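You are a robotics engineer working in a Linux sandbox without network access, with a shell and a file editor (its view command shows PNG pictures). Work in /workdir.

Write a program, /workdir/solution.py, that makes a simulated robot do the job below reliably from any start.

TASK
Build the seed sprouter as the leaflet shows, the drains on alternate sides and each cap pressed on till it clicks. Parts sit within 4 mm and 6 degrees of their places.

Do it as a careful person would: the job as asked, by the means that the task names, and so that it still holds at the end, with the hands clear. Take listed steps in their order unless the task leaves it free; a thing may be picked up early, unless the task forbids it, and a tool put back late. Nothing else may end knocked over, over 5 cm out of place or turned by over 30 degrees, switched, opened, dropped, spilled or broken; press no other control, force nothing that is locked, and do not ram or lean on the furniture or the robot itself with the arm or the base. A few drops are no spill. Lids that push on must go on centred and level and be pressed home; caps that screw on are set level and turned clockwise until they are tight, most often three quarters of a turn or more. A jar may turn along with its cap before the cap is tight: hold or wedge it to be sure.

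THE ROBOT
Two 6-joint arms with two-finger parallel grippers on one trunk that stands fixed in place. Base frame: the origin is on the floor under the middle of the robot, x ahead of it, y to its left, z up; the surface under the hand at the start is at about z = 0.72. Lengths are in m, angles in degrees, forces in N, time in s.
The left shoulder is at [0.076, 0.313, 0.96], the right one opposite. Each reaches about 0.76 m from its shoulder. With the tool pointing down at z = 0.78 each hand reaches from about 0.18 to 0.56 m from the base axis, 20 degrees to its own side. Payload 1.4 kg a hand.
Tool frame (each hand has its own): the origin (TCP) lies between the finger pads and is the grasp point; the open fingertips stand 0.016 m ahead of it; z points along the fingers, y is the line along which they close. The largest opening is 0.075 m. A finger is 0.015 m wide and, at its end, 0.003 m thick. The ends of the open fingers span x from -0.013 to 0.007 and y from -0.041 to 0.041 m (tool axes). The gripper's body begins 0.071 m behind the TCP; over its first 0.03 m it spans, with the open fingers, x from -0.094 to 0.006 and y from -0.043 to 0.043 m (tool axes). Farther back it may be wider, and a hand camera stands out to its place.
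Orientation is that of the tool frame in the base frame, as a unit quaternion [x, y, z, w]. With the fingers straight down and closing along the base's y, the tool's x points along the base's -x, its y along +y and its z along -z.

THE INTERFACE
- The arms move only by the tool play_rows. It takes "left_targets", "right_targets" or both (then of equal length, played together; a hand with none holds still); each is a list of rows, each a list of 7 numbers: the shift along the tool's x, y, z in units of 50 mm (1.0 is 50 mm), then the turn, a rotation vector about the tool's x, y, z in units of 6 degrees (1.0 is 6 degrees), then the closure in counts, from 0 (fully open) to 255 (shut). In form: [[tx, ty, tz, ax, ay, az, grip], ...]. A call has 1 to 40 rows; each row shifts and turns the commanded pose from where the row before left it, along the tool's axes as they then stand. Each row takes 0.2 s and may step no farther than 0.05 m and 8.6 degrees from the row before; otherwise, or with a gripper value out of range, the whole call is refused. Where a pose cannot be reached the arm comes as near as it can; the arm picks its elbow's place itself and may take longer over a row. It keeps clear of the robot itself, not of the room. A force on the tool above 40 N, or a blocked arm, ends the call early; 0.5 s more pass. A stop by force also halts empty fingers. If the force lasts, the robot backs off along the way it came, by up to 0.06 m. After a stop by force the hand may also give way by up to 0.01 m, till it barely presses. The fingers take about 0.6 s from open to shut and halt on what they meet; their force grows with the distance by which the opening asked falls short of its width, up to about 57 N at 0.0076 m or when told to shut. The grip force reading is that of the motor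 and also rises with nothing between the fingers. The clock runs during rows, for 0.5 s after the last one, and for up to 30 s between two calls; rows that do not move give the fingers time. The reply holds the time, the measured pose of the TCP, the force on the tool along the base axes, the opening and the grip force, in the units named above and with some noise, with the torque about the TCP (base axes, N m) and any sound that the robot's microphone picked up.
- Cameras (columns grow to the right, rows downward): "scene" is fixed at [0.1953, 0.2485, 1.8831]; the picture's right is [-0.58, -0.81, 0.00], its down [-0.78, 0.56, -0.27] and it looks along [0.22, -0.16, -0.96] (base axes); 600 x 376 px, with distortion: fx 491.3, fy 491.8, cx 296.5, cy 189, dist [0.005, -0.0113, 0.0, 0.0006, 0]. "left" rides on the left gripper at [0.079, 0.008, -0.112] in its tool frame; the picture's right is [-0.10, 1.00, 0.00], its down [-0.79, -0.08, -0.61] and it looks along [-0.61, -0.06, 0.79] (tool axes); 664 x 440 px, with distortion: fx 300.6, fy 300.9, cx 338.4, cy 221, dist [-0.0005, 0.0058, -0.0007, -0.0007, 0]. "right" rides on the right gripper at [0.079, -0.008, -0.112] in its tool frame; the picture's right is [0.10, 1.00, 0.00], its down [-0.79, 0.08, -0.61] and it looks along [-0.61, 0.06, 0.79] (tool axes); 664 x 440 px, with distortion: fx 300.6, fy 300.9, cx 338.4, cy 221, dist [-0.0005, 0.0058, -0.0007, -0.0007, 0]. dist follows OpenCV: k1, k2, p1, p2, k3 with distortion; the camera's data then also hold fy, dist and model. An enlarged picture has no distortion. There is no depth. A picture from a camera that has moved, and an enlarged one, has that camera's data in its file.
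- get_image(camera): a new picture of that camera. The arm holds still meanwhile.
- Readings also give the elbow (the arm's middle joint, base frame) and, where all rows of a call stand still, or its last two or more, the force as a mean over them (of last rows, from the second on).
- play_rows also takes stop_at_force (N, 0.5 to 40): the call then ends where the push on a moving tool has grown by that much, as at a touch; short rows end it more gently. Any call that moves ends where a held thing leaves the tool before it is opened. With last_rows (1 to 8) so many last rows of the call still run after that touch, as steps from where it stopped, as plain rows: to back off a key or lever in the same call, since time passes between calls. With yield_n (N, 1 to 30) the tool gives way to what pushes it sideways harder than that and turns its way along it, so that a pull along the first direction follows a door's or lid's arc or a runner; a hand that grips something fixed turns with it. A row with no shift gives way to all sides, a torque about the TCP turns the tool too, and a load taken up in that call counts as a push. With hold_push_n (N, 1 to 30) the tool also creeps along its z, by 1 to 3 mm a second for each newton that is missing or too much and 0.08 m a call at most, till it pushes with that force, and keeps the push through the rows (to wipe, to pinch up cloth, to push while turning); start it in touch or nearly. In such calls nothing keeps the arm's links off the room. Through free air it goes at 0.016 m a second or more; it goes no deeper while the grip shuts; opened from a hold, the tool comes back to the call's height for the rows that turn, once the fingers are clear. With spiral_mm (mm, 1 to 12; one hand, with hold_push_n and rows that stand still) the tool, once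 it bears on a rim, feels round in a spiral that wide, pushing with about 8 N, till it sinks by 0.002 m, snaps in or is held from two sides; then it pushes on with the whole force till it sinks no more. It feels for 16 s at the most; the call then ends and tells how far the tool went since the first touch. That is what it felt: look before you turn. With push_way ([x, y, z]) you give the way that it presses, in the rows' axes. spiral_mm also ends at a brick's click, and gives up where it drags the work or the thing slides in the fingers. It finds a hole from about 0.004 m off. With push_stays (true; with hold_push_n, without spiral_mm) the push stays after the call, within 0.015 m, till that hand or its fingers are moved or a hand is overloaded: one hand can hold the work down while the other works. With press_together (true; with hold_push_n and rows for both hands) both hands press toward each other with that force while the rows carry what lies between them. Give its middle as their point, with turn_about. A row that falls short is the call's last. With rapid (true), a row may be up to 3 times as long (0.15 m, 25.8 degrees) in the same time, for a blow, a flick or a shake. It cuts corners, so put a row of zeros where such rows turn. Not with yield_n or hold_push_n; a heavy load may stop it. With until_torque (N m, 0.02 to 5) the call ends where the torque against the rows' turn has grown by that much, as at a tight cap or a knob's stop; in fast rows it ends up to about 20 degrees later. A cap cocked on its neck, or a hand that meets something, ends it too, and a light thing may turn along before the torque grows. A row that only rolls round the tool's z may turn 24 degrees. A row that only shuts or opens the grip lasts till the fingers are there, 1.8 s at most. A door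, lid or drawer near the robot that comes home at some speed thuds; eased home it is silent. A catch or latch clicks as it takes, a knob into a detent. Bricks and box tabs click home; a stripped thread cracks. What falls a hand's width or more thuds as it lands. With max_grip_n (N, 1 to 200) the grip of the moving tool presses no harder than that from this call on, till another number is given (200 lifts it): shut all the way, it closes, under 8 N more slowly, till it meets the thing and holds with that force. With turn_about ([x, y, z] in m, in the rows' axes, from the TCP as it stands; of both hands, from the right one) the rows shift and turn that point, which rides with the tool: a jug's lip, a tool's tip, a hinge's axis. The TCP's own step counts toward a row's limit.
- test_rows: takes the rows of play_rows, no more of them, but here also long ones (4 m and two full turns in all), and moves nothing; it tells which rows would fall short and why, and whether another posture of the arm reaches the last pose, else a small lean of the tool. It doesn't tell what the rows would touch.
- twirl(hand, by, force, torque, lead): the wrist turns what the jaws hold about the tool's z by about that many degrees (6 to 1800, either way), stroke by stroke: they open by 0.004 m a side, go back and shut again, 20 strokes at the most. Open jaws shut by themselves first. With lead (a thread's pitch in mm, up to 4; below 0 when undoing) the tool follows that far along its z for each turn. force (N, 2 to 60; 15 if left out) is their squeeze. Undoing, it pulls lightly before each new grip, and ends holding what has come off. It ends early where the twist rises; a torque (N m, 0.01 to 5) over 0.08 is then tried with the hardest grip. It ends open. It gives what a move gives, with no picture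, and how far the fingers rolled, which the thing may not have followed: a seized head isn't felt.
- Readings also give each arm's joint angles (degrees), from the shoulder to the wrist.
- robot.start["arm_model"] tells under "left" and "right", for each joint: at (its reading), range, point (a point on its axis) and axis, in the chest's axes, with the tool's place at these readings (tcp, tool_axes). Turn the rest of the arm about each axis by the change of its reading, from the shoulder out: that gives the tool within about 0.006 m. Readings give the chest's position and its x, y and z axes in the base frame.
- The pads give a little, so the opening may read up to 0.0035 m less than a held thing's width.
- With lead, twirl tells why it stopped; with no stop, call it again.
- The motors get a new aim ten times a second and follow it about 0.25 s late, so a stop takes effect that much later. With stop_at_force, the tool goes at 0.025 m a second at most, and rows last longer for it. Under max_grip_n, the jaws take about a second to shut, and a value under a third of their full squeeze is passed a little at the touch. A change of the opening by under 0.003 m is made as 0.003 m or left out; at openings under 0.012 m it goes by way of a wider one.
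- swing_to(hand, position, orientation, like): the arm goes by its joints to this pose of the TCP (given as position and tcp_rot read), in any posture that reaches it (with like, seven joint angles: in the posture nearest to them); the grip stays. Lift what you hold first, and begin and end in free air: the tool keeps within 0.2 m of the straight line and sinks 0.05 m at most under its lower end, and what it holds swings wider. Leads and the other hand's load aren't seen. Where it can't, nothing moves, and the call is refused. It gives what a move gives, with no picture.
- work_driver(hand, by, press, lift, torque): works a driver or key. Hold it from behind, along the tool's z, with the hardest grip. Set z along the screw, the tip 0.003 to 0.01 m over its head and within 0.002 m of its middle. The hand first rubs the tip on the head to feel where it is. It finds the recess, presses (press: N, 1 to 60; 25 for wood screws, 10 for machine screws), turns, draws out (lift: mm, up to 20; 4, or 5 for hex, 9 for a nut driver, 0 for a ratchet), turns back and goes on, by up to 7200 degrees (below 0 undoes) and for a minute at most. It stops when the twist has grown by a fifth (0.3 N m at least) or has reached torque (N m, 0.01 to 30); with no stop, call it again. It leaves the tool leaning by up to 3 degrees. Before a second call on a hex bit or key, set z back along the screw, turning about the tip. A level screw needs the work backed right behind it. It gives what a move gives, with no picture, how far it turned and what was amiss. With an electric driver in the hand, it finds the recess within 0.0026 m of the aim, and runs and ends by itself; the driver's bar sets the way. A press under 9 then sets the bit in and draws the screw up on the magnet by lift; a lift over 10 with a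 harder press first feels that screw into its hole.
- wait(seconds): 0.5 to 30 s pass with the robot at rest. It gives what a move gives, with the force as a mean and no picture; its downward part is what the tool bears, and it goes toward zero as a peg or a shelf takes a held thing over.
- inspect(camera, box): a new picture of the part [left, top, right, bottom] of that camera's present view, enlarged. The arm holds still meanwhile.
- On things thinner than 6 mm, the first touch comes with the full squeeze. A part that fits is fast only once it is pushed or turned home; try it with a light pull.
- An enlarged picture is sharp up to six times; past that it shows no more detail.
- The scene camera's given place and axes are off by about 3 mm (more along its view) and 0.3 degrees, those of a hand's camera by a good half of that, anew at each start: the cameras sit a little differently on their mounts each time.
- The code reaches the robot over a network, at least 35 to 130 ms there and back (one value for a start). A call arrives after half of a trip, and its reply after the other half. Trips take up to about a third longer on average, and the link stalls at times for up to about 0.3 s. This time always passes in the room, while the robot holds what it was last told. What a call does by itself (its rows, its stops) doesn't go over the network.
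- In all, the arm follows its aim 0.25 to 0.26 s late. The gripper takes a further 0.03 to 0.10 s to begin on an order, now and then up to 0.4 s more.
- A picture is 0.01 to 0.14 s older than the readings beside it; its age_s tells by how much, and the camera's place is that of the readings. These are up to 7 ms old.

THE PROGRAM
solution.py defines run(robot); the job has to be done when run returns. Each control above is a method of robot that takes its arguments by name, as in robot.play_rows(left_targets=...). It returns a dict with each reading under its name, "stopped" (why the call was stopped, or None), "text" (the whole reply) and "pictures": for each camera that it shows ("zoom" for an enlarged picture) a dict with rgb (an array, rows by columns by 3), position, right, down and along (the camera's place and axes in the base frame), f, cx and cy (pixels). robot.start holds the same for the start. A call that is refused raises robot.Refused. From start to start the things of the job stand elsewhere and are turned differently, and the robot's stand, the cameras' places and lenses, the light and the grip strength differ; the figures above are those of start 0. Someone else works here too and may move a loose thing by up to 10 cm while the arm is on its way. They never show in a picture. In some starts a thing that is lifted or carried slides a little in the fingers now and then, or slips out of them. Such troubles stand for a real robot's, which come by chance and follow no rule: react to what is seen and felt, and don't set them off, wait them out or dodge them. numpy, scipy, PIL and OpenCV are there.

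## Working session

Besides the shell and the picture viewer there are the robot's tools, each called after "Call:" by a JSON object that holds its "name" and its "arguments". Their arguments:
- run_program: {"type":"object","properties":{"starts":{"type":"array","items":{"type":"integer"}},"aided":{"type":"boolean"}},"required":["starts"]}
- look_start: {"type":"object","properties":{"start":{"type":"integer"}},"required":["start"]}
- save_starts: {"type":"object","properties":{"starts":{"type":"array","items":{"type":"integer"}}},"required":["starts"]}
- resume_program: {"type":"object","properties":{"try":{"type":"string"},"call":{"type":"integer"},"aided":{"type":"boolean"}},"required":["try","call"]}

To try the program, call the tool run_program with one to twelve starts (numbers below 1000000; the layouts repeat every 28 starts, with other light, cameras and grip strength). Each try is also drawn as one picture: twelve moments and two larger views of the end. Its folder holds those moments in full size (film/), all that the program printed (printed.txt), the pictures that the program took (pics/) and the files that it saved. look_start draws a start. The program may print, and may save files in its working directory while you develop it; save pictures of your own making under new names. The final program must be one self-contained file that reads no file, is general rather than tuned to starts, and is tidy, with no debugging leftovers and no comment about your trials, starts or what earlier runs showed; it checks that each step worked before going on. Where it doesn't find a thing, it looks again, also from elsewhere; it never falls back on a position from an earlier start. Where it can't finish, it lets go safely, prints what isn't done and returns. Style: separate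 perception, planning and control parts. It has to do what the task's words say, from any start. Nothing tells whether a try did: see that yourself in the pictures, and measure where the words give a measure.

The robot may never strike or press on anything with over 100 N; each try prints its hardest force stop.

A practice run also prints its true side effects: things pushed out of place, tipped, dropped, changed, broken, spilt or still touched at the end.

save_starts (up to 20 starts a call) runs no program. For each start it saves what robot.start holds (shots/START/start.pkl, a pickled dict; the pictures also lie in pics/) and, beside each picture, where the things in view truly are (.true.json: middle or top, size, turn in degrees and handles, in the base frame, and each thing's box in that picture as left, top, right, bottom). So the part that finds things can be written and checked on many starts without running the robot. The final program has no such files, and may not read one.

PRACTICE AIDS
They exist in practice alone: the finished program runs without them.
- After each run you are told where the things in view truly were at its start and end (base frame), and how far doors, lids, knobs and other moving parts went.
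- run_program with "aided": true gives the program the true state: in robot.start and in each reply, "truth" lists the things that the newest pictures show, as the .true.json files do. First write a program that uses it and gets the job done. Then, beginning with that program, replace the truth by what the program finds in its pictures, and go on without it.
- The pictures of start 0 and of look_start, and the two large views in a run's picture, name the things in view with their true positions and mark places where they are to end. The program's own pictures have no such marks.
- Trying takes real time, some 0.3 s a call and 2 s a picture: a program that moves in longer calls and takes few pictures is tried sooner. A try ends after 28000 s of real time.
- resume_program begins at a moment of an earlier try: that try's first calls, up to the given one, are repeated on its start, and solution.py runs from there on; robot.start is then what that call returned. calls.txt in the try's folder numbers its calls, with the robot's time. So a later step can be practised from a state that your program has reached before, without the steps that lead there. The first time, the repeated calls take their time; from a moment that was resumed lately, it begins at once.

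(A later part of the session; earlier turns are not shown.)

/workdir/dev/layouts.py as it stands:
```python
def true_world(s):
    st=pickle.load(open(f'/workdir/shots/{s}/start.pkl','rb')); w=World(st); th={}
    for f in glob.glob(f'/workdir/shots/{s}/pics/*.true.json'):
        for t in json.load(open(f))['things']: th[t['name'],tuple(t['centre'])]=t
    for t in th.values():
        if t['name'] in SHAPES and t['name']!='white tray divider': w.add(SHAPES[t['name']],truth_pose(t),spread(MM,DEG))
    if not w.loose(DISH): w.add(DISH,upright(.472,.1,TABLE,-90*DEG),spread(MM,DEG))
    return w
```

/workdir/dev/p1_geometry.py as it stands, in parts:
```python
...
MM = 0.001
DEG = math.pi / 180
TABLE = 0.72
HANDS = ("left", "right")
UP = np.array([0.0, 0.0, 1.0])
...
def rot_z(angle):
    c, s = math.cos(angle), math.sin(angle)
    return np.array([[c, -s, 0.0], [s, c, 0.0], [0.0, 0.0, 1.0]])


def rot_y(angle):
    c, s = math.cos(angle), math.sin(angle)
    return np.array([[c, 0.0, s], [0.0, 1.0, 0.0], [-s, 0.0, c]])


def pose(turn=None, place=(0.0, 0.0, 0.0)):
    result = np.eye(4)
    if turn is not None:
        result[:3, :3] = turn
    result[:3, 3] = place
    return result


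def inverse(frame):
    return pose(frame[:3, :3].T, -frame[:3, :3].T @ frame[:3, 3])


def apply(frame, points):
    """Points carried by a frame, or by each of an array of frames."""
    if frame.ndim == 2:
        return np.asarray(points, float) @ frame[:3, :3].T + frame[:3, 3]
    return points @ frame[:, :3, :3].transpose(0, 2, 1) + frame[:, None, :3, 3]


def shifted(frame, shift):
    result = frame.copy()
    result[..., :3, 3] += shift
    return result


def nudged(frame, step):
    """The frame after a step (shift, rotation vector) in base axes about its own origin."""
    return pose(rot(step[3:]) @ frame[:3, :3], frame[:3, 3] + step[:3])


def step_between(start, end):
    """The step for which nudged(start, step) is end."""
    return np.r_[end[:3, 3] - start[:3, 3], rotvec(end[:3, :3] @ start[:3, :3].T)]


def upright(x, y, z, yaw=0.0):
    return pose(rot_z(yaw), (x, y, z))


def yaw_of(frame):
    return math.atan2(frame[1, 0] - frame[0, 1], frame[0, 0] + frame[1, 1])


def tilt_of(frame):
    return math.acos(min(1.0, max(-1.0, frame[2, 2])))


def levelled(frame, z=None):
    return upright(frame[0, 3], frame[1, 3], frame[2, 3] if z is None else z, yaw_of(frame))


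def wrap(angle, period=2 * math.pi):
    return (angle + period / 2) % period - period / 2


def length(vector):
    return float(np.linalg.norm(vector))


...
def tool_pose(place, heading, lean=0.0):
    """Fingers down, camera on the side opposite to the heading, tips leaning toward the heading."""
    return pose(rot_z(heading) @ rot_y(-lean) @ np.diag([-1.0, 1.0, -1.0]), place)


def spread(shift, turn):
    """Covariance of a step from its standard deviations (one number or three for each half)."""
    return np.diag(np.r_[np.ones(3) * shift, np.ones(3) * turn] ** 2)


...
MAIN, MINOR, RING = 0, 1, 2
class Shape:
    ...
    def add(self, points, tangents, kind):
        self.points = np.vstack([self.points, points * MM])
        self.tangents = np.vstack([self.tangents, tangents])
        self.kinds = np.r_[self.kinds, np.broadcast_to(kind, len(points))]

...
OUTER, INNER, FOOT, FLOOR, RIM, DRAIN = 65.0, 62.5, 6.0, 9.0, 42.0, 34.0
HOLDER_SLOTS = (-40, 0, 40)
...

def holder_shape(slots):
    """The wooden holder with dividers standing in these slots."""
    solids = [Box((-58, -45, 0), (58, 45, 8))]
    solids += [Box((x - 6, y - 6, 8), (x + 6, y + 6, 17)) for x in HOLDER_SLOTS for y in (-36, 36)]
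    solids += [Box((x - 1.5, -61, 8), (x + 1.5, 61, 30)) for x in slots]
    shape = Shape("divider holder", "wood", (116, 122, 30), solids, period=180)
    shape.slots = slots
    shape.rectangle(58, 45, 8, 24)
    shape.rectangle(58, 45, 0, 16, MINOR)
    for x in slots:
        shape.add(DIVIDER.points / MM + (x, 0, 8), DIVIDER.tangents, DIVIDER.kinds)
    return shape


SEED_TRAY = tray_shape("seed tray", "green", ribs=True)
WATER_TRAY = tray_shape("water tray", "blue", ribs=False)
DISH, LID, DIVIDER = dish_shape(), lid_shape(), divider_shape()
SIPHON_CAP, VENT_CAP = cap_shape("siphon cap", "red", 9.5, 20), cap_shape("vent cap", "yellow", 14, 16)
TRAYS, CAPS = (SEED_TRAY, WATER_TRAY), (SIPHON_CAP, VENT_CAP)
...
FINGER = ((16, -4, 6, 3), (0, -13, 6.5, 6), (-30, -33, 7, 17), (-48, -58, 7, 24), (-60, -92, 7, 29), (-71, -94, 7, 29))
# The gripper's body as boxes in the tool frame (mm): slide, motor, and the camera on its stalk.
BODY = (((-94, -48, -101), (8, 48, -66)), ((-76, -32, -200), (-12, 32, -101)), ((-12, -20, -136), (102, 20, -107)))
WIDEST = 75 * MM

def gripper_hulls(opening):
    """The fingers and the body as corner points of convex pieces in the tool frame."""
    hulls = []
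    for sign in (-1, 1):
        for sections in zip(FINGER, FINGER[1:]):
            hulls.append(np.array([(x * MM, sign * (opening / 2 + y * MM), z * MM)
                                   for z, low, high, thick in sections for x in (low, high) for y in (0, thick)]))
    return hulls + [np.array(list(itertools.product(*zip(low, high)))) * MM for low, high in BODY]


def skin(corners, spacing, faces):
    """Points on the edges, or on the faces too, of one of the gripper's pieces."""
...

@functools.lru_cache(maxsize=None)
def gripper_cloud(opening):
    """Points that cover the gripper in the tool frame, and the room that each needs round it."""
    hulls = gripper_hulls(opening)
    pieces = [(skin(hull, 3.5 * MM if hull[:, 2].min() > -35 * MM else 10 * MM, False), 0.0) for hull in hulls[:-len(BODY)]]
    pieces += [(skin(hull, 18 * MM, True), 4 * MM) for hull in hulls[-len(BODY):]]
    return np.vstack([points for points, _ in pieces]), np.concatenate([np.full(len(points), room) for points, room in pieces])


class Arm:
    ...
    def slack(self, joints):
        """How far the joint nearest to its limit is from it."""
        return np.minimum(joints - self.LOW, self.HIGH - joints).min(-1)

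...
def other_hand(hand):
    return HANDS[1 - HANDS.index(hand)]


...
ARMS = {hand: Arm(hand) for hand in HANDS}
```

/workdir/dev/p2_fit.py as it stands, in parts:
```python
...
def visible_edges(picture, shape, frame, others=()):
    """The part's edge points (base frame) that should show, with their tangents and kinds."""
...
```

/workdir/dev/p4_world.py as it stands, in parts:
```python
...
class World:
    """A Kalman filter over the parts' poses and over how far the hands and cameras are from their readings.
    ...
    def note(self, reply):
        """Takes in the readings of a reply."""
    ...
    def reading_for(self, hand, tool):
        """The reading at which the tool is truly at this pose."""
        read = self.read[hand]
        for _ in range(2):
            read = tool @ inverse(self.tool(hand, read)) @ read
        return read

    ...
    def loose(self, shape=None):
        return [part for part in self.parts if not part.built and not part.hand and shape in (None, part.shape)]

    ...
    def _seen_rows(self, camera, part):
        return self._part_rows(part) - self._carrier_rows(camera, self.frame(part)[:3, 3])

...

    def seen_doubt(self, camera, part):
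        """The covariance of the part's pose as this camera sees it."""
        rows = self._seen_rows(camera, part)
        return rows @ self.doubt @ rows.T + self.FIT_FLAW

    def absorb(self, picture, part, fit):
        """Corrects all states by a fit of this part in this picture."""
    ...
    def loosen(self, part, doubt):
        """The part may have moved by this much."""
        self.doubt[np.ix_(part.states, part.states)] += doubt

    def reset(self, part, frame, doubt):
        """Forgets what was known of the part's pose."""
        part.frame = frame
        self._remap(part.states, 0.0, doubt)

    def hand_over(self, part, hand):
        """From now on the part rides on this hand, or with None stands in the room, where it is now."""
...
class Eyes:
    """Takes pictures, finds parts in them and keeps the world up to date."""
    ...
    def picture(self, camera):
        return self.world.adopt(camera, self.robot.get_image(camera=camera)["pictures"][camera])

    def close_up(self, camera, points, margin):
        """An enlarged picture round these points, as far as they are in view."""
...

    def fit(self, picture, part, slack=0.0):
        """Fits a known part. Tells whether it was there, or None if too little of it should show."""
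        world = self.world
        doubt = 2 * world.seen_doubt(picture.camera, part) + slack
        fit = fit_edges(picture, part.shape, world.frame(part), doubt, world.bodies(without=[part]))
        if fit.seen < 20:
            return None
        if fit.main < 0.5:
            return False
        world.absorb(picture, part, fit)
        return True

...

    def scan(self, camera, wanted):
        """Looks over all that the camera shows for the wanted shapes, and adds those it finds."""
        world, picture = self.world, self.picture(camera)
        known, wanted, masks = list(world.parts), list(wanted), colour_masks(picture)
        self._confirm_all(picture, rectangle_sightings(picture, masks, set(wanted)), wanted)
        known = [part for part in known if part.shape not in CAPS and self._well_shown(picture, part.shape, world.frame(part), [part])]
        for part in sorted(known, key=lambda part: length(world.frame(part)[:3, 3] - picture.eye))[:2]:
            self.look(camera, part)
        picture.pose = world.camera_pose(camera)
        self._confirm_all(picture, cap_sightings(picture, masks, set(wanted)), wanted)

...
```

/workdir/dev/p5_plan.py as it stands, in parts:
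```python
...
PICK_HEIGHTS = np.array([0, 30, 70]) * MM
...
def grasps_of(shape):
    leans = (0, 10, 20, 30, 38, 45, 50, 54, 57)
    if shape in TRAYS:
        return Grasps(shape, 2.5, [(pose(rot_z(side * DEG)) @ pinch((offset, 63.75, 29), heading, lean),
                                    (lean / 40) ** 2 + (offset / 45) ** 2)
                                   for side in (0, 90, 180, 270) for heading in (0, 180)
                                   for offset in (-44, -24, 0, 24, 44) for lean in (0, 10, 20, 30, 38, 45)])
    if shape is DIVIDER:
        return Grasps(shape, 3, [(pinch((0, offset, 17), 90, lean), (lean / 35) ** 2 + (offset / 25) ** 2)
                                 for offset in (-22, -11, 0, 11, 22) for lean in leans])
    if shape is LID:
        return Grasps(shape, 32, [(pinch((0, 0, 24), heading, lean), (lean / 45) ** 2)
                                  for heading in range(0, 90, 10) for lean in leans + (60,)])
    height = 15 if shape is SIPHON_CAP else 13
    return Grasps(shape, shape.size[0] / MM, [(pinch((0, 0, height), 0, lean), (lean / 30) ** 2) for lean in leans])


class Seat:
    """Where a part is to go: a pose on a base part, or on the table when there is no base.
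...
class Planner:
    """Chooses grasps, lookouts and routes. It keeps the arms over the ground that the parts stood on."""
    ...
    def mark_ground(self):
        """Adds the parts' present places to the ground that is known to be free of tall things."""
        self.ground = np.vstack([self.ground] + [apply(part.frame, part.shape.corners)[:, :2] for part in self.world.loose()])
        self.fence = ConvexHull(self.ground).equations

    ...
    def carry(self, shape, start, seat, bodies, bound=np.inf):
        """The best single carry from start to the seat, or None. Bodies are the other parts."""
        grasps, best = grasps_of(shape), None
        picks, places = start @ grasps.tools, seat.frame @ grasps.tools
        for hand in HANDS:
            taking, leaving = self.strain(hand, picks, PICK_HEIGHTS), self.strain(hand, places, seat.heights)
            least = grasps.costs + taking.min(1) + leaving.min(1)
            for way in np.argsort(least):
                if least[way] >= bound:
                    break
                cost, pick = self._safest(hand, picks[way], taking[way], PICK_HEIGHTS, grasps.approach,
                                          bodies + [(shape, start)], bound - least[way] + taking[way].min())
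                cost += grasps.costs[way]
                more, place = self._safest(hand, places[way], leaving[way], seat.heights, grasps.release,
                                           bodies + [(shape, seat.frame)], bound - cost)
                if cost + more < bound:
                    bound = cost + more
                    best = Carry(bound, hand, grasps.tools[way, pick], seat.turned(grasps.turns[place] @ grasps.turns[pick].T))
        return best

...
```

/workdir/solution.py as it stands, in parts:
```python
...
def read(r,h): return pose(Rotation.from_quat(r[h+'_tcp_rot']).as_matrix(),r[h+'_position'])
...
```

```bash
cd /workdir/dev; python3 - <<'E'
s=open('p1_geometry.py').read()
a=s.index("# The gripper's body as boxes"); b=s.index("WIDEST =")
s=s[:a]+'''# The gripper's body as boxes (mm) with their frames in the tool frame: slide, motor, stalk and camera.
BODY = (((-94, -48, -101), (8, 48, -66), pose()), ((-76, -32, -200), (-12, 32, -101), pose()),
        ((-12, -20, -136), (80, 20, -107), pose()),
        ((-13, -21, -26), (13, 21, 0), pose(rot_y(-37.6 * DEG), (0.079, 0, -0.112))))
'''+s[b:]
s=s.replace("return hulls + [np.array(list(itertools.product(*zip(low, high)))) * MM for low, high in BODY]",
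"return hulls + [apply(frame, np.array(list(itertools.product(*zip(low, high)))) * MM) for low, high, frame in BODY]")
s=s.replace("(skin(hull, 18 * MM, True), 4 * MM)","(skin(hull, 18 * MM, True), 3 * MM)")
s=s.replace("def holder_shape(slots):","@functools.lru_cache(maxsize=None)\ndef holder_shape(slots):")
open('p1_geometry.py','w').write(s)
s=open('p5_plan.py').read()
s=s.replace('''                cost += grasps.costs[way]
''','''                if pick is None or cost == np.inf:
                    continue
                cost += grasps.costs[way]
''')
s=s.replace("leans = (0, 10, 20, 30, 38, 45, 50, 54, 57)","leans = (0, 10, 20, 30, 38, 45, 49, 52, 55)").replace("leans + (60,)","leans + (58,)")
open('p5_plan.py','w').write(s)
s=open('p4_world.py').read()
a=s.index('    def fit(self'); b=s.index('    def scan(self')
s=s[:a]+'''    def fit(self, picture, part, slack=None):
        """Fits a known part. Tells whether it was there, or None if too little of it should show.

        Slack is how far the part may have been displaced; it counts only if the picture speaks for it.
        """
        world = self.world
        frame, others = world.frame(part), world.bodies(without=[part])
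        fit = fit_edges(picture, part.shape, frame, 2 * world.seen_doubt(picture.camera, part), others)
        if slack is not None and fit.seen >= 20 and fit.main < 0.9:
            wider = fit_edges(picture, part.shape, frame, 2 * world.seen_doubt(picture.camera, part, slack), others)
            if wider.seen >= 20 and wider.main > max(fit.main + 0.07, 0.5):
                world.loosen(part, slack)
                fit = wider
        if fit.seen < 20:
            return None
        if fit.main < 0.5:
            return False
        world.absorb(picture, part, fit)
        return True

    def look(self, camera, part, slack=None):
        """Measures the part in an enlarged picture. Tells what fit tells."""
        world = self.world
        points, _, kinds = visible_edges(world.view(camera), part.shape, world.frame(part), world.bodies(without=[part]))
        if (kinds == MAIN).sum() < 20:
            return None
        sway = np.sqrt(np.diag(world.seen_doubt(camera, part, slack))[:3]).max()
        return self.fit(self.close_up(camera, points, 5 * MM + 2.5 * sway), part, slack)

'''+s[b:]
s=s.replace('''    def seen_doubt(self, camera, part):
        """The covariance of the part's pose as this camera sees it."""
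        rows = self._seen_rows(camera, part)
        return rows @ self.doubt @ rows.T + self.FIT_FLAW
''','''    def seen_doubt(self, camera, part, slack=None):
        """The covariance of the part's pose as this camera sees it, were it loosened by the slack."""
        rows = self._seen_rows(camera, part)
        doubt = rows @ self.doubt @ rows.T + self.FIT_FLAW
        return doubt if slack is None else doubt + rows[:, part.states] @ slack @ rows[:, part.states].T
''')
open('p4_world.py','w').write(s)
E
cat > p6_motion.py <<'E'
# ======================================================================================
# Control
# ======================================================================================


class Mishap(Exception):
    """Something went wrong that another attempt may mend."""


class Motion:
    """Moves one arm at a time, by rows that lead from its present reading to the wanted ones."""

    ROW_SHIFT, ROW_TURN, ROWS = 46 * MM, 8.2 * DEG, 40

    def __init__(self, robot, world, planner):
        self.robot, self.world, self.planner = robot, world, planner
        self.closure = {hand: 0 for hand in HANDS}

    def play(self, hand, steps, **options):
        """Plays steps (shift and turn in the tool's axes) and gives the reply."""
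        rows = [[float(v) for v in np.r_[step[:3] / (50 * MM), step[3:] / (6 * DEG)]] + [self.closure[hand]] for step in steps]
        reply = self.robot.play_rows(**{hand + "_targets": rows}, **options)
        self.world.note(reply)
        return reply

    def follow(self, hand, readings, pace=1.0, **options):
        """Passes through these readings, easing in and out. Tells why it was stopped, or None."""
        frames = [self.world.read[hand]] + list(readings)
        steps = [step_between(a, b) for a, b in zip(frames, frames[1:])]
        effort = np.r_[0, np.cumsum([max(length(s[:3]) / self.ROW_SHIFT, length(s[3:]) / self.ROW_TURN, 1e-6) for s in steps])]
        shares = np.linspace(0, 1, 2 + int(1.5 * effort[-1] / pace))
        marks = np.interp(effort[-1] * (shares - np.sin(2 * math.pi * shares) / (4 * math.pi)), effort, np.arange(len(frames)))
        indices = np.minimum(marks.astype(int), len(steps) - 1)
        frames = [nudged(frames[index], (mark - index) * steps[index]) for index, mark in zip(indices, marks)]
        rows = [step_between(pose(), inverse(a) @ b) for a, b in zip(frames, frames[1:])]
        for first in range(0, len(rows), self.ROWS):
            stopped = self.play(hand, rows[first:first + self.ROWS], **options)["stopped"]
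            if stopped:
                return stopped
        return None

    def steer(self, hand, tool, within=0.6 * MM, tries=4, pace=0.35):
        """Brings the tool straight to this pose, and takes up what the soft joints leave."""
        goal = self.world.reading_for(hand, tool)
        for _ in range(tries):
            miss = step_between(self.world.read[hand], goal)
            if max(length(miss[:3]), 0.07 * length(miss[3:])) < within:
                break
            stopped = self.follow(hand, [goal], pace)
            if stopped:
                raise Mishap(f"the {hand} arm was stopped: {stopped}")

    def travel(self, hand, tool):
        """Brings the tool through free air to this pose."""
        goal = self.world.reading_for(hand, tool)
        miss = step_between(self.world.read[hand], goal)
        if length(miss[:3]) < 10 * MM and length(miss[3:]) < 4 * DEG:
            return
        route = self.planner.route(hand, goal)
        if route is None:
            raise Mishap(f"no free way for the {hand} arm")
        stopped = self.follow(hand, route)
        if stopped:
            raise Mishap(f"the {hand} arm was stopped: {stopped}")
        self.steer(hand, tool, 3 * MM, 2)

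    def grip(self, hand, opening):
        closure = int(round(255 * (1 - opening / WIDEST)))
        if closure != self.closure[hand]:
            self.closure[hand] = closure
            self.play(hand, np.zeros((2, 6)))
E
cat > p7_job.py <<'E'
KIT = [DISH, SEED_TRAY, SEED_TRAY, SEED_TRAY, WATER_TRAY, LID, holder_shape(HOLDER_SLOTS), VENT_CAP] + [SIPHON_CAP] * 4
# The leaflet's steps: the part, and for a tray the side of its drain (degrees from straight ahead).
LEAFLET = [(SEED_TRAY, -90), (DIVIDER, None), (SIPHON_CAP, None), (SEED_TRAY, 90), (DIVIDER, None), (SIPHON_CAP, None),
           (SEED_TRAY, -90), (DIVIDER, None), (SIPHON_CAP, None), (WATER_TRAY, 90), (SIPHON_CAP, None),
           (LID, None), (VENT_CAP, None)]
# Poses to look from: swing toward the arm's own side, distance from its axis, height and lean.
VIEWPOINTS = {"left": ((-42, 0.25, 1.0, 3), (-12, 0.23, 1.01, 0), (22, 0.22, 1.01, 0), (14, 0.40, 1.0, 15), (-12, 0.42, 1.0, 15),
                       (-35, 0.42, 1.0, 15)),
              "right": ((-5, 0.23, 1.01, 0), (-40, 0.25, 1.0, 3), (-28, 0.42, 1.0, 15), (0, 0.42, 1.0, 15))}
SLIDE = spread((3 * MM, 0.5 * MM, 3 * MM), (0.7 * DEG, 5 * DEG, 0.7 * DEG))
NUDGE = spread((3 * MM, 3 * MM, 0.1 * MM), (0.05 * DEG, 0.05 * DEG, 2 * DEG))


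def viewpoint(hand, swing, distance, z, lean):
    heading = ARMS[hand].side * swing * DEG
    return tool_pose(np.r_[ARMS[hand].base[:2] + distance * rot_z(heading)[:2, 0], z], heading, lean * DEG)


class Job:
    def __init__(self, robot):
        self.world = World(robot.start)
        self.eyes, self.planner = Eyes(robot, self.world), Planner(self.world)
        self.motion = Motion(robot, self.world, self.planner)
        self.missing = list(KIT)
        self.top = None

    def scan(self, camera):
        count = len(self.world.parts)
        self.eyes.scan(camera, self.missing)
        for part in self.world.parts[count:]:
            self.missing.remove(part.shape)

    def park(self, hand):
        self.motion.travel(hand, viewpoint(hand, 10, 0.23, 0.99, 10))

    def survey(self):
        for hand in HANDS:
            self.motion.grip(hand, 0.0)
        for hand in HANDS:
            self.park(other_hand(hand))
            for view in VIEWPOINTS[hand]:
                self.motion.travel(hand, viewpoint(hand, *view))
                self.scan(hand)
        self.park("right")
        for part in self.world.parts:
            if part.shape in (DISH, *TRAYS):
                self.eyes.look("scene", part)
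        self.planner.mark_ground()

    def forget(self, part):
        self.world.parts.remove(part)
        self.missing.append(part.shape)

    def search(self):
        for camera in HANDS + ("scene",):
            self.scan(camera)
            if not self.missing:
                return
        for hand in HANDS:
            self.park(other_hand(hand))
            for view in VIEWPOINTS[hand]:
                self.motion.travel(hand, viewpoint(hand, *view))
                self.scan(hand)
                if not self.missing:
                    return

    def seat_for(self, shape, side):
        base = self.top
        if shape is DIVIDER:
            return Seat(base, upright(0, 0, FLOOR * MM), 21 * MM, 60 * MM)
        if shape is SIPHON_CAP:
            return Seat(base, upright(DRAIN * MM, 0, FLOOR * MM), 12 * MM, 60 * MM)
        if shape is VENT_CAP:
            return Seat(base, upright(0, 0, 30 * MM), 10 * MM, 38 * MM)
        turn = 0 if side is None else 90 * round(wrap(side * DEG - yaw_of(base.frame)) / (90 * DEG))
        return Seat(base, upright(0, 0, base.shape.size[2] - FOOT * MM, turn * DEG), FOOT * MM, 35 * MM)

    def sources(self, shape):
        """Where a part of this shape can be had: the known part, the place on it, and what stays behind."""
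        found = [(part, pose(), None) for part in self.world.loose(shape)]
        if shape is DIVIDER and not found:
            for holder in (part for part in self.world.loose() if part.shape.colour == "wood"):
                found += [(holder, upright(x * MM, 0, 8 * MM), holder_shape(tuple(v for v in holder.shape.slots if v != x)))
                          for x in holder.shape.slots]
        return found

    def fetch(self, shape, seat):
        """Gets a part of this shape into a hand, held so that it can go to the seat."""
        for _ in range(3):
            if not self.sources(shape):
                self.search()
            best, bound = None, 14.0
            for plan in (self.planner.carry,) if shape is DIVIDER else (self.planner.carry, self.planner.relay):
                for part, offset, rest in self.sources(shape):
                    bodies = self.world.bodies(without=[part]) + [(rest, part.frame)] * bool(rest)
                    carry = plan(shape, part.frame @ offset, seat, bodies, bound)
                    if carry:
                        best, bound = (carry, part, offset, rest), carry.cost
            if not best:
                raise Mishap(f"no {shape.name} within reach")
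            carry, part = best[0], self.take(shape, *best)
            if carry.seat.base:
                return part, carry.seat
            self.set_down(part, carry.seat)
        raise Mishap(f"no good hold on the {shape.name}")

    def take(self, shape, carry, part, offset, rest):
        world, motion, hand, grasps = self.world, self.motion, carry.hand, grasps_of(shape)

        def above(height):
            return shifted(part.frame @ offset @ carry.grasp, height * UP)

        self.park(other_hand(hand))
        motion.grip(hand, grasps.approach)
        motion.travel(hand, above(PICK_HEIGHTS[-1]))
        for height in PICK_HEIGHTS[::-1]:
            for _ in range(3):
                motion.steer(hand, above(height), MM)
                if self.eyes.look(hand, part, NUDGE) is False:
                    self.forget(part)
                    raise Mishap(f"the {part.shape.name} is not where it was")
                miss = step_between(world.tool(hand), above(height))
                if max(length(miss[:3]), 0.07 * length(miss[3:])) < 1.5 * MM + 0.07 * height:
                    break
        motion.grip(hand, 0.0)
        if abs(world.opening[hand] - grasps.width) > 3.6 * MM or world.opening[hand] < 0.8 * MM:
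            motion.grip(hand, grasps.approach)
            raise Mishap(f"the fingers missed the {shape.name}")
        if rest:
            part.shape, part = rest, world.add(shape, part.frame @ offset, spread(MM, DEG))
        world.loosen(part, spread((1.5 * MM, 1.5 * MM, 0.2 * MM), (0.5 * DEG, 0.5 * DEG, DEG)))
        self.eyes.look(hand, part)
        world.hand_over(part, hand)
        world.loosen(part, spread(0.3 * MM, 0.7 * DEG))
        motion.steer(hand, shifted(world.tool(hand), PICK_HEIGHTS[-1] * UP), 3 * MM, 2)
        self.check_hold(part)
        return part

    def check_hold(self, part):
        hand = part.hand
        if self.world.opening[hand] < max(grasps_of(part.shape).width - 3.6 * MM, 0.8 * MM):
            self.forget(part)
            raise Mishap(f"the {part.shape.name} slipped out")
        self.eyes.look(hand, part, SLIDE)

    def bring(self, part, seat, height, **options):
        self.motion.steer(part.hand, shifted(seat.frame, height * UP) @ inverse(part.frame), **options)

    def let_go(self, part, seat):
        hand = part.hand
        self.world.hand_over(part, None)
        self.motion.grip(hand, grasps_of(part.shape).release)
        self.world.loosen(part, spread(MM, DEG))
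        self.motion.steer(hand, shifted(self.world.tool(hand), seat.heights[-1] * UP), 3 * MM, 2)

    def set_down(self, part, seat):
        hand = part.hand
        self.motion.travel(hand, shifted(seat.frame, seat.entry * UP) @ inverse(part.frame))
        self.check_hold(part)
        self.bring(part, seat, 6 * MM)
        self.bring(part, seat, -2 * MM, tries=1, pace=0.1)
        self.let_go(part, seat)
        self.world.reset(part, levelled(part.frame, TABLE), NUDGE)
        self.eyes.look(hand, part)

    def install(self, part, seat):
        world, motion, eyes = self.world, self.motion, self.eyes
        hand, watcher = part.hand, other_hand(part.hand)
        motion.grip(watcher, 0.0)
        lookout = self.planner.lookout(watcher, part, seat)
        if lookout is not None:
            motion.travel(watcher, lookout)
            eyes.look(watcher, seat.base, NUDGE)
        motion.travel(hand, shifted(seat.frame, seat.entry * UP) @ inverse(part.frame))
        self.check_hold(part)
        for height, within in ((seat.entry, 4 * MM), (seat.mouth + 13 * MM, 1.5 * MM), (seat.mouth + 3 * MM, 0.7 * MM)):
            for _ in range(4):
                self.bring(part, seat, height, within=within / 2)
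                eyes.look(hand, seat.base)
                eyes.look(watcher, part, SLIDE)
                miss = step_between(world.frame(part), shifted(seat.frame, height * UP))
                if max(length(miss[:2]), abs(miss[2]) / 2, length(miss[3:]) * part.shape.size[1] / 2) < within:
                    break
        self.bring(part, seat, seat.mouth - 3 * MM, tries=1, pace=0.1)
        if part.shape in CAPS:
            down = world.tool(hand)[:3, :3].T @ -UP
            motion.play(hand, np.zeros((10, 6)), hold_push_n=25, push_way=[float(v) for v in down], spiral_mm=3)
        else:
            self.bring(part, seat, -1.5 * MM, tries=1, pace=0.1)
        eyes.look(watcher, part, SLIDE)
        eyes.look(hand, seat.base)
        self.let_go(part, seat)
        eyes.look(watcher, seat.base, NUDGE)
        eyes.look(hand, seat.base)
        for camera in (watcher, hand):
            eyes.look(camera, part, spread(2 * MM, 2 * DEG))
        part.built = True
        if part.shape in (LID, *TRAYS):
            self.top = part

    def recover(self):
        for hand in HANDS:
            tool = self.world.tool(hand)
            if tool[2, 3] < TABLE + 0.1:
                self.motion.steer(hand, shifted(tool, 70 * MM * UP), 3 * MM, 2)

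    def run(self):
        self.survey()
        if self.missing:
            self.search()
        self.top = self.world.loose(DISH)[0]
        self.top.built = True
        for shape, side in LEAFLET:
            for _ in range(3):
                try:
                    self.install(*self.fetch(shape, self.seat_for(shape, side)))
                    break
                except Mishap as mishap:
                    print(mishap)
                    if any(part.hand for part in self.world.parts):
                        return
                    self.recover()
        for hand in HANDS:
            self.park(hand)


def run(robot):
    Job(robot).run()
E
cat > trace.py <<'E'


# ---- dev tracing ----
import pickle, time, traceback, os
_T=open('trace.txt','w'); _S={'n':0,'t':0.0,'truth':{},'job':None}
def log(*a): print('%4d %6.1f'%(_S['n'],_S['t']),*a,file=_T,flush=True)
def fmt(step): return '[%s|%s]'%(' '.join('%.1f'%x for x in step[:3]/MM),' '.join('%.1f'%x for x in step[3:]/DEG))
def where(F): return '(%.0f,%.0f,%.1f y%.1f t%.1f)'%(F[0,3]/MM,F[1,3]/MM,(F[2,3]-TABLE)/MM,yaw_of(F)/DEG,tilt_of(F)/DEG)
class _Spy:
    def __init__(s,r): s._r=r; s.start=r.start; s.Refused=r.Refused
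    def __getattr__(s,name):
        f=getattr(s._r,name)
        def g(**k):
            r=f(**k); _S['n']+=1; _S['t']=r.get('time_s',_S['t'])
            if 'truth' in r: _S['truth']=r['truth']
            if name=='play_rows':
                h='left' if 'left_targets' in k else 'right'; rows=np.array(k[h+'_targets']); o={a:b for a,b in k.items() if not a.endswith('_targets')}
                log('   play',h[0],len(rows),'d=%.1f'%(np.linalg.norm(rows[:,:3].sum(0))*50),'g%d'%rows[-1,6],'z=%.1f'%((r[h+'_position'][2]-TABLE)/MM),'F',r[h+'_force'],'o=%.1f'%(r[h+'_opening']/MM),o or '',r['stopped'] or '')
                extra=[l for l in r['text'].split('\n') if not l.startswith(('left_','right_','chest','time_s'))]
                if any(extra): log('   TEXT',' / '.join(extra)[:600])
            return r
        return g
_fit0=fit_edges
def fit_edges(picture,shape,guess,doubt,others=()):
    f=_fit0(picture,shape,guess,doubt,others)
    log('     fit',picture.camera[0],'x%.1f'%(picture.focal[0]/(491 if picture.camera=='scene' else 300)),shape.name,'n%d m%.2f %.2f r%.2f'%(f.seen,f.main,f.minor,f.rings),fmt(step_between(guess,f.frame)),'sd',fmt(np.sqrt(np.diag(doubt))))
    _S.setdefault('fits',[]).append((_S['n'],picture.camera,picture.pose.copy(),np.packbits(picture.hidden),shape.name,getattr(shape,'slots',None),guess.copy(),doubt.copy(),f.frame.copy(),[(o.name,getattr(o,'slots',None),F.copy()) for o,F in others]))
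    return f
def _wrap(cls,name,before=None,after=None):
    if not hasattr(cls,name): return
    f=getattr(cls,name)
    def g(self,*a,**k):
        if before: log(before(self,*a,**k))
        r=f(self,*a,**k)
        if after: log(after(self,r,*a,**k))
        return r
    setattr(cls,name,g)
def _rel(j,part,seat):
    d=step_between(seat.frame,j.world.frame(part)); return fmt(d)
_wrap(World,'add',after=lambda w,r,*a,**k:'ADD %s %s'%(r.shape.name,where(r.frame)))
_wrap(Job,'take',before=lambda j,shape,c,p,*a:'TAKE %s %s %s lean %.0f cost %.1f %s'%(shape.name,where(p.frame),c.hand,math.acos(-c.grasp[2,2])/DEG,c.cost,'' if c.seat.base else 'RELAY'),
      after=lambda j,r,shape,c,*a:' held off plan %s'%fmt(step_between(inverse(c.grasp),r.frame)))
_wrap(Job,'install',before=lambda j,p,s:'INSTALL %s on %s'%(p.shape.name,where(s.base.frame)),after=lambda j,r,p,s:'DONE %s rel %s at %s'%(p.shape.name,_rel(j,p,s),where(p.frame)))
_wrap(Job,'bring',before=lambda j,p,s,h,**k:'  bring to %.1f from %s'%(h/MM,_rel(j,p,s)))
_wrap(Job,'let_go',before=lambda j,p,s,*a,**k:'  let go at %s'%_rel(j,p,s))
_wrap(Job,'survey',after=lambda j,r:'SURVEY missing %s errors %s\n'%([s.name for s in j.missing],[fmt(step_between(j.world.read[h],j.world.tool(h))) for h in HANDS])+'\n'.join('      %s %s'%(p.shape.name,where(p.frame)) for p in j.world.parts))
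_wrap(Planner,'lookout',after=lambda P,r,h,p,s:'  lookout none' if r is None else '  lookout %s'%np.round(((r@P.world.mount[h])[:3,3]-s.frame[:3,3])/MM))
_mi=Mishap.__init__
def _mish(self,*a): _mi(self,*a); log('MISHAP',*a)
Mishap.__init__=_mish
_run0=run
def run(robot):
    t0=time.process_time()
    try: _run0(_Spy(robot))
    except BaseException: log(traceback.format_exc()); raise
    finally:
        import zlib
        open('fits.bin','wb').write(zlib.compress(pickle.dumps(_S.get('fits',[])))); log('END cpu %.0f'%(time.process_time()-t0))
E
cat > ../build.sh <<'E'
#!/bin/bash
# build.sh [final|extra.py]
cd /workdir/dev
python3 - "$@" <<'P'
import glob,sys
s='\n\n\n'.join(open(f).read().strip('\n') for f in sorted(glob.glob('p[0-9]*_*.py')))+'\n'
if sys.argv[1:]!=['final']:
    for f in sys.argv[1:]: s+='\n\n'+open(f).read()
    s+=open('trace.py').read()
open('/workdir/solution.py','w').write(s); compile(s,'solution.py','exec'); print(len(s.split('\n')),'lines')
P
E
chmod +x ../build.sh; cat > x_short.py <<'E'
LEAFLET=LEAFLET[:3]
E
../build.sh x_short.py; python3 -m pyflakes ../solution.py 2>&1 | head
```

```text
1679 lines
python3.13: No module named pyflakes
```

Call:
{"name": "run_program", "arguments": {"starts": [1,2], "aided": true}}

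```text
start 1: the program ran to its end; ended at 319 s after 385 calls; force stops 0; side effects: none; picture: runs/009_start1/film.png
truly, at the start (base frame, m): green seed tray middle [0.34, 0.209, 0.741], turned -88.0 degrees; white tray divider middle [0.328, -0.253, 0.739], turned -96.0 degrees; green seed tray middle [0.427, 0.372, 0.741], turned -90.0 degrees; white tray divider middle [0.324, -0.293, 0.739], turned -96.0 degrees; green seed tray middle [0.322, 0.552, 0.741], turned 109.0 degrees; white tray divider middle [0.32, -0.333, 0.739], turned -96.0 degrees; blue water tray middle [0.375, -0.123, 0.741], turned -88.0 degrees; sprouter lid middle [0.694, -0.201, 0.74], turned -90.0 degrees; red siphon cap middle [0.657, 0.492, 0.73], turned -124.0 degrees; red siphon cap middle [0.6, 0.165, 0.73], turned -166.0 degrees; red siphon cap middle [0.231, 0.318, 0.73], turned 65.0 degrees; red siphon cap middle [0.542, 0.129, 0.73], turned -76.0 degrees; yellow vent cap middle [0.531, 0.412, 0.728], turned 95.0 degrees; white drip dish middle [0.422, 0.05, 0.743], turned -90.0 degrees; divider holder middle [0.324, -0.293, 0.728], turned -96.0 degrees
truly, at the end (base frame, m): green seed tray middle [0.422, 0.05, 0.78], turned -91.0 degrees; white tray divider middle [0.328, -0.253, 0.739], turned -96.0 degrees; green seed tray middle [0.427, 0.372, 0.741], turned -90.0 degrees; white tray divider middle [0.423, 0.05, 0.781], turned -91.0 degrees; green seed tray middle [0.322, 0.552, 0.741], turned 109.0 degrees; white tray divider middle [0.32, -0.333, 0.739], turned -96.0 degrees; blue water tray middle [0.375, -0.123, 0.741], turned -88.0 degrees; sprouter lid middle [0.694, -0.201, 0.74], turned -90.0 degrees; red siphon cap middle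 [0.657, 0.492, 0.73], turned -124.0 degrees; red siphon cap middle [0.6, 0.165, 0.73], turned -166.0 degrees; red siphon cap middle [0.422, 0.017, 0.781], turned -104.0 degrees; red siphon cap middle [0.542, 0.129, 0.73], turned -76.0 degrees; yellow vent cap middle [0.531, 0.412, 0.728], turned 95.0 degrees; divider holder middle [0.324, -0.293, 0.728], turned -96.0 degrees; froth sieve middle [0.397, -0.45, 0.734], turned -90.0 degrees; feed hopper middle [0.517, -0.45, 0.741], turned -90.0 degrees

start 2: the program ran to its end; ended at 227 s after 274 calls; force stops 0; side effects: none; picture: runs/009_start2/film.png
truly, at the start (base frame, m): green seed tray middle [0.524, 0.18, 0.741], turned 178.0 degrees; white tray divider middle [0.501, -0.271, 0.739], turned -81.0 degrees; green seed tray middle [0.331, 0.286, 0.741], turned -57.0 degrees; white tray divider middle [0.507, -0.311, 0.739], turned -81.0 degrees; green seed tray middle [0.414, 0.521, 0.741], turned -71.0 degrees; white tray divider middle [0.514, -0.35, 0.739], turned -81.0 degrees; blue water tray middle [0.57, -0.062, 0.741], turned 1.0 degrees; sprouter lid middle [0.319, -0.183, 0.74], turned 155.0 degrees; red siphon cap middle [0.521, 0.401, 0.73], turned 29.0 degrees; red siphon cap middle [0.469, 0.314, 0.73], turned 118.0 degrees; red siphon cap middle [0.494, 0.356, 0.73], turned 18.0 degrees; red siphon cap middle [0.645, 0.205, 0.73], turned -82.0 degrees; yellow vent cap middle [0.671, 0.369, 0.728], turned 132.0 degrees; white drip dish middle [0.422, 0.0, 0.743], turned -90.0 degrees; divider holder middle [0.507, -0.311, 0.728], turned -81.0 degrees
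truly, at the end (base frame, m): green seed tray middle [0.524, 0.18, 0.741], turned 178.0 degrees; white tray divider middle [0.425, 0.001, 0.781], turned -89.0 degrees; green seed tray middle [0.424, 0.001, 0.78], turned -89.0 degrees; white tray divider middle [0.507, -0.311, 0.739], turned -81.0 degrees; green seed tray middle [0.414, 0.521, 0.741], turned -71.0 degrees; white tray divider middle [0.514, -0.35, 0.739], turned -81.0 degrees; blue water tray middle [0.57, -0.062, 0.741], turned 1.0 degrees; sprouter lid middle [0.319, -0.183, 0.74], turned 155.0 degrees; red siphon cap middle [0.521, 0.401, 0.73], turned 29.0 degrees; red siphon cap middle [0.424, -0.032, 0.781], turned 46.0 degrees; red siphon cap middle [0.494, 0.356, 0.73], turned 18.0 degrees; red siphon cap middle [0.645, 0.205, 0.73], turned -82.0 degrees; yellow vent cap middle [0.671, 0.369, 0.728], turned 132.0 degrees; froth sieve middle [0.397, -0.5, 0.734], turned -90.0 degrees; divider holder middle [0.507, -0.311, 0.728], turned -81.0 degrees; feed hopper middle [0.517, -0.5, 0.741], turned -90.0 degrees
```

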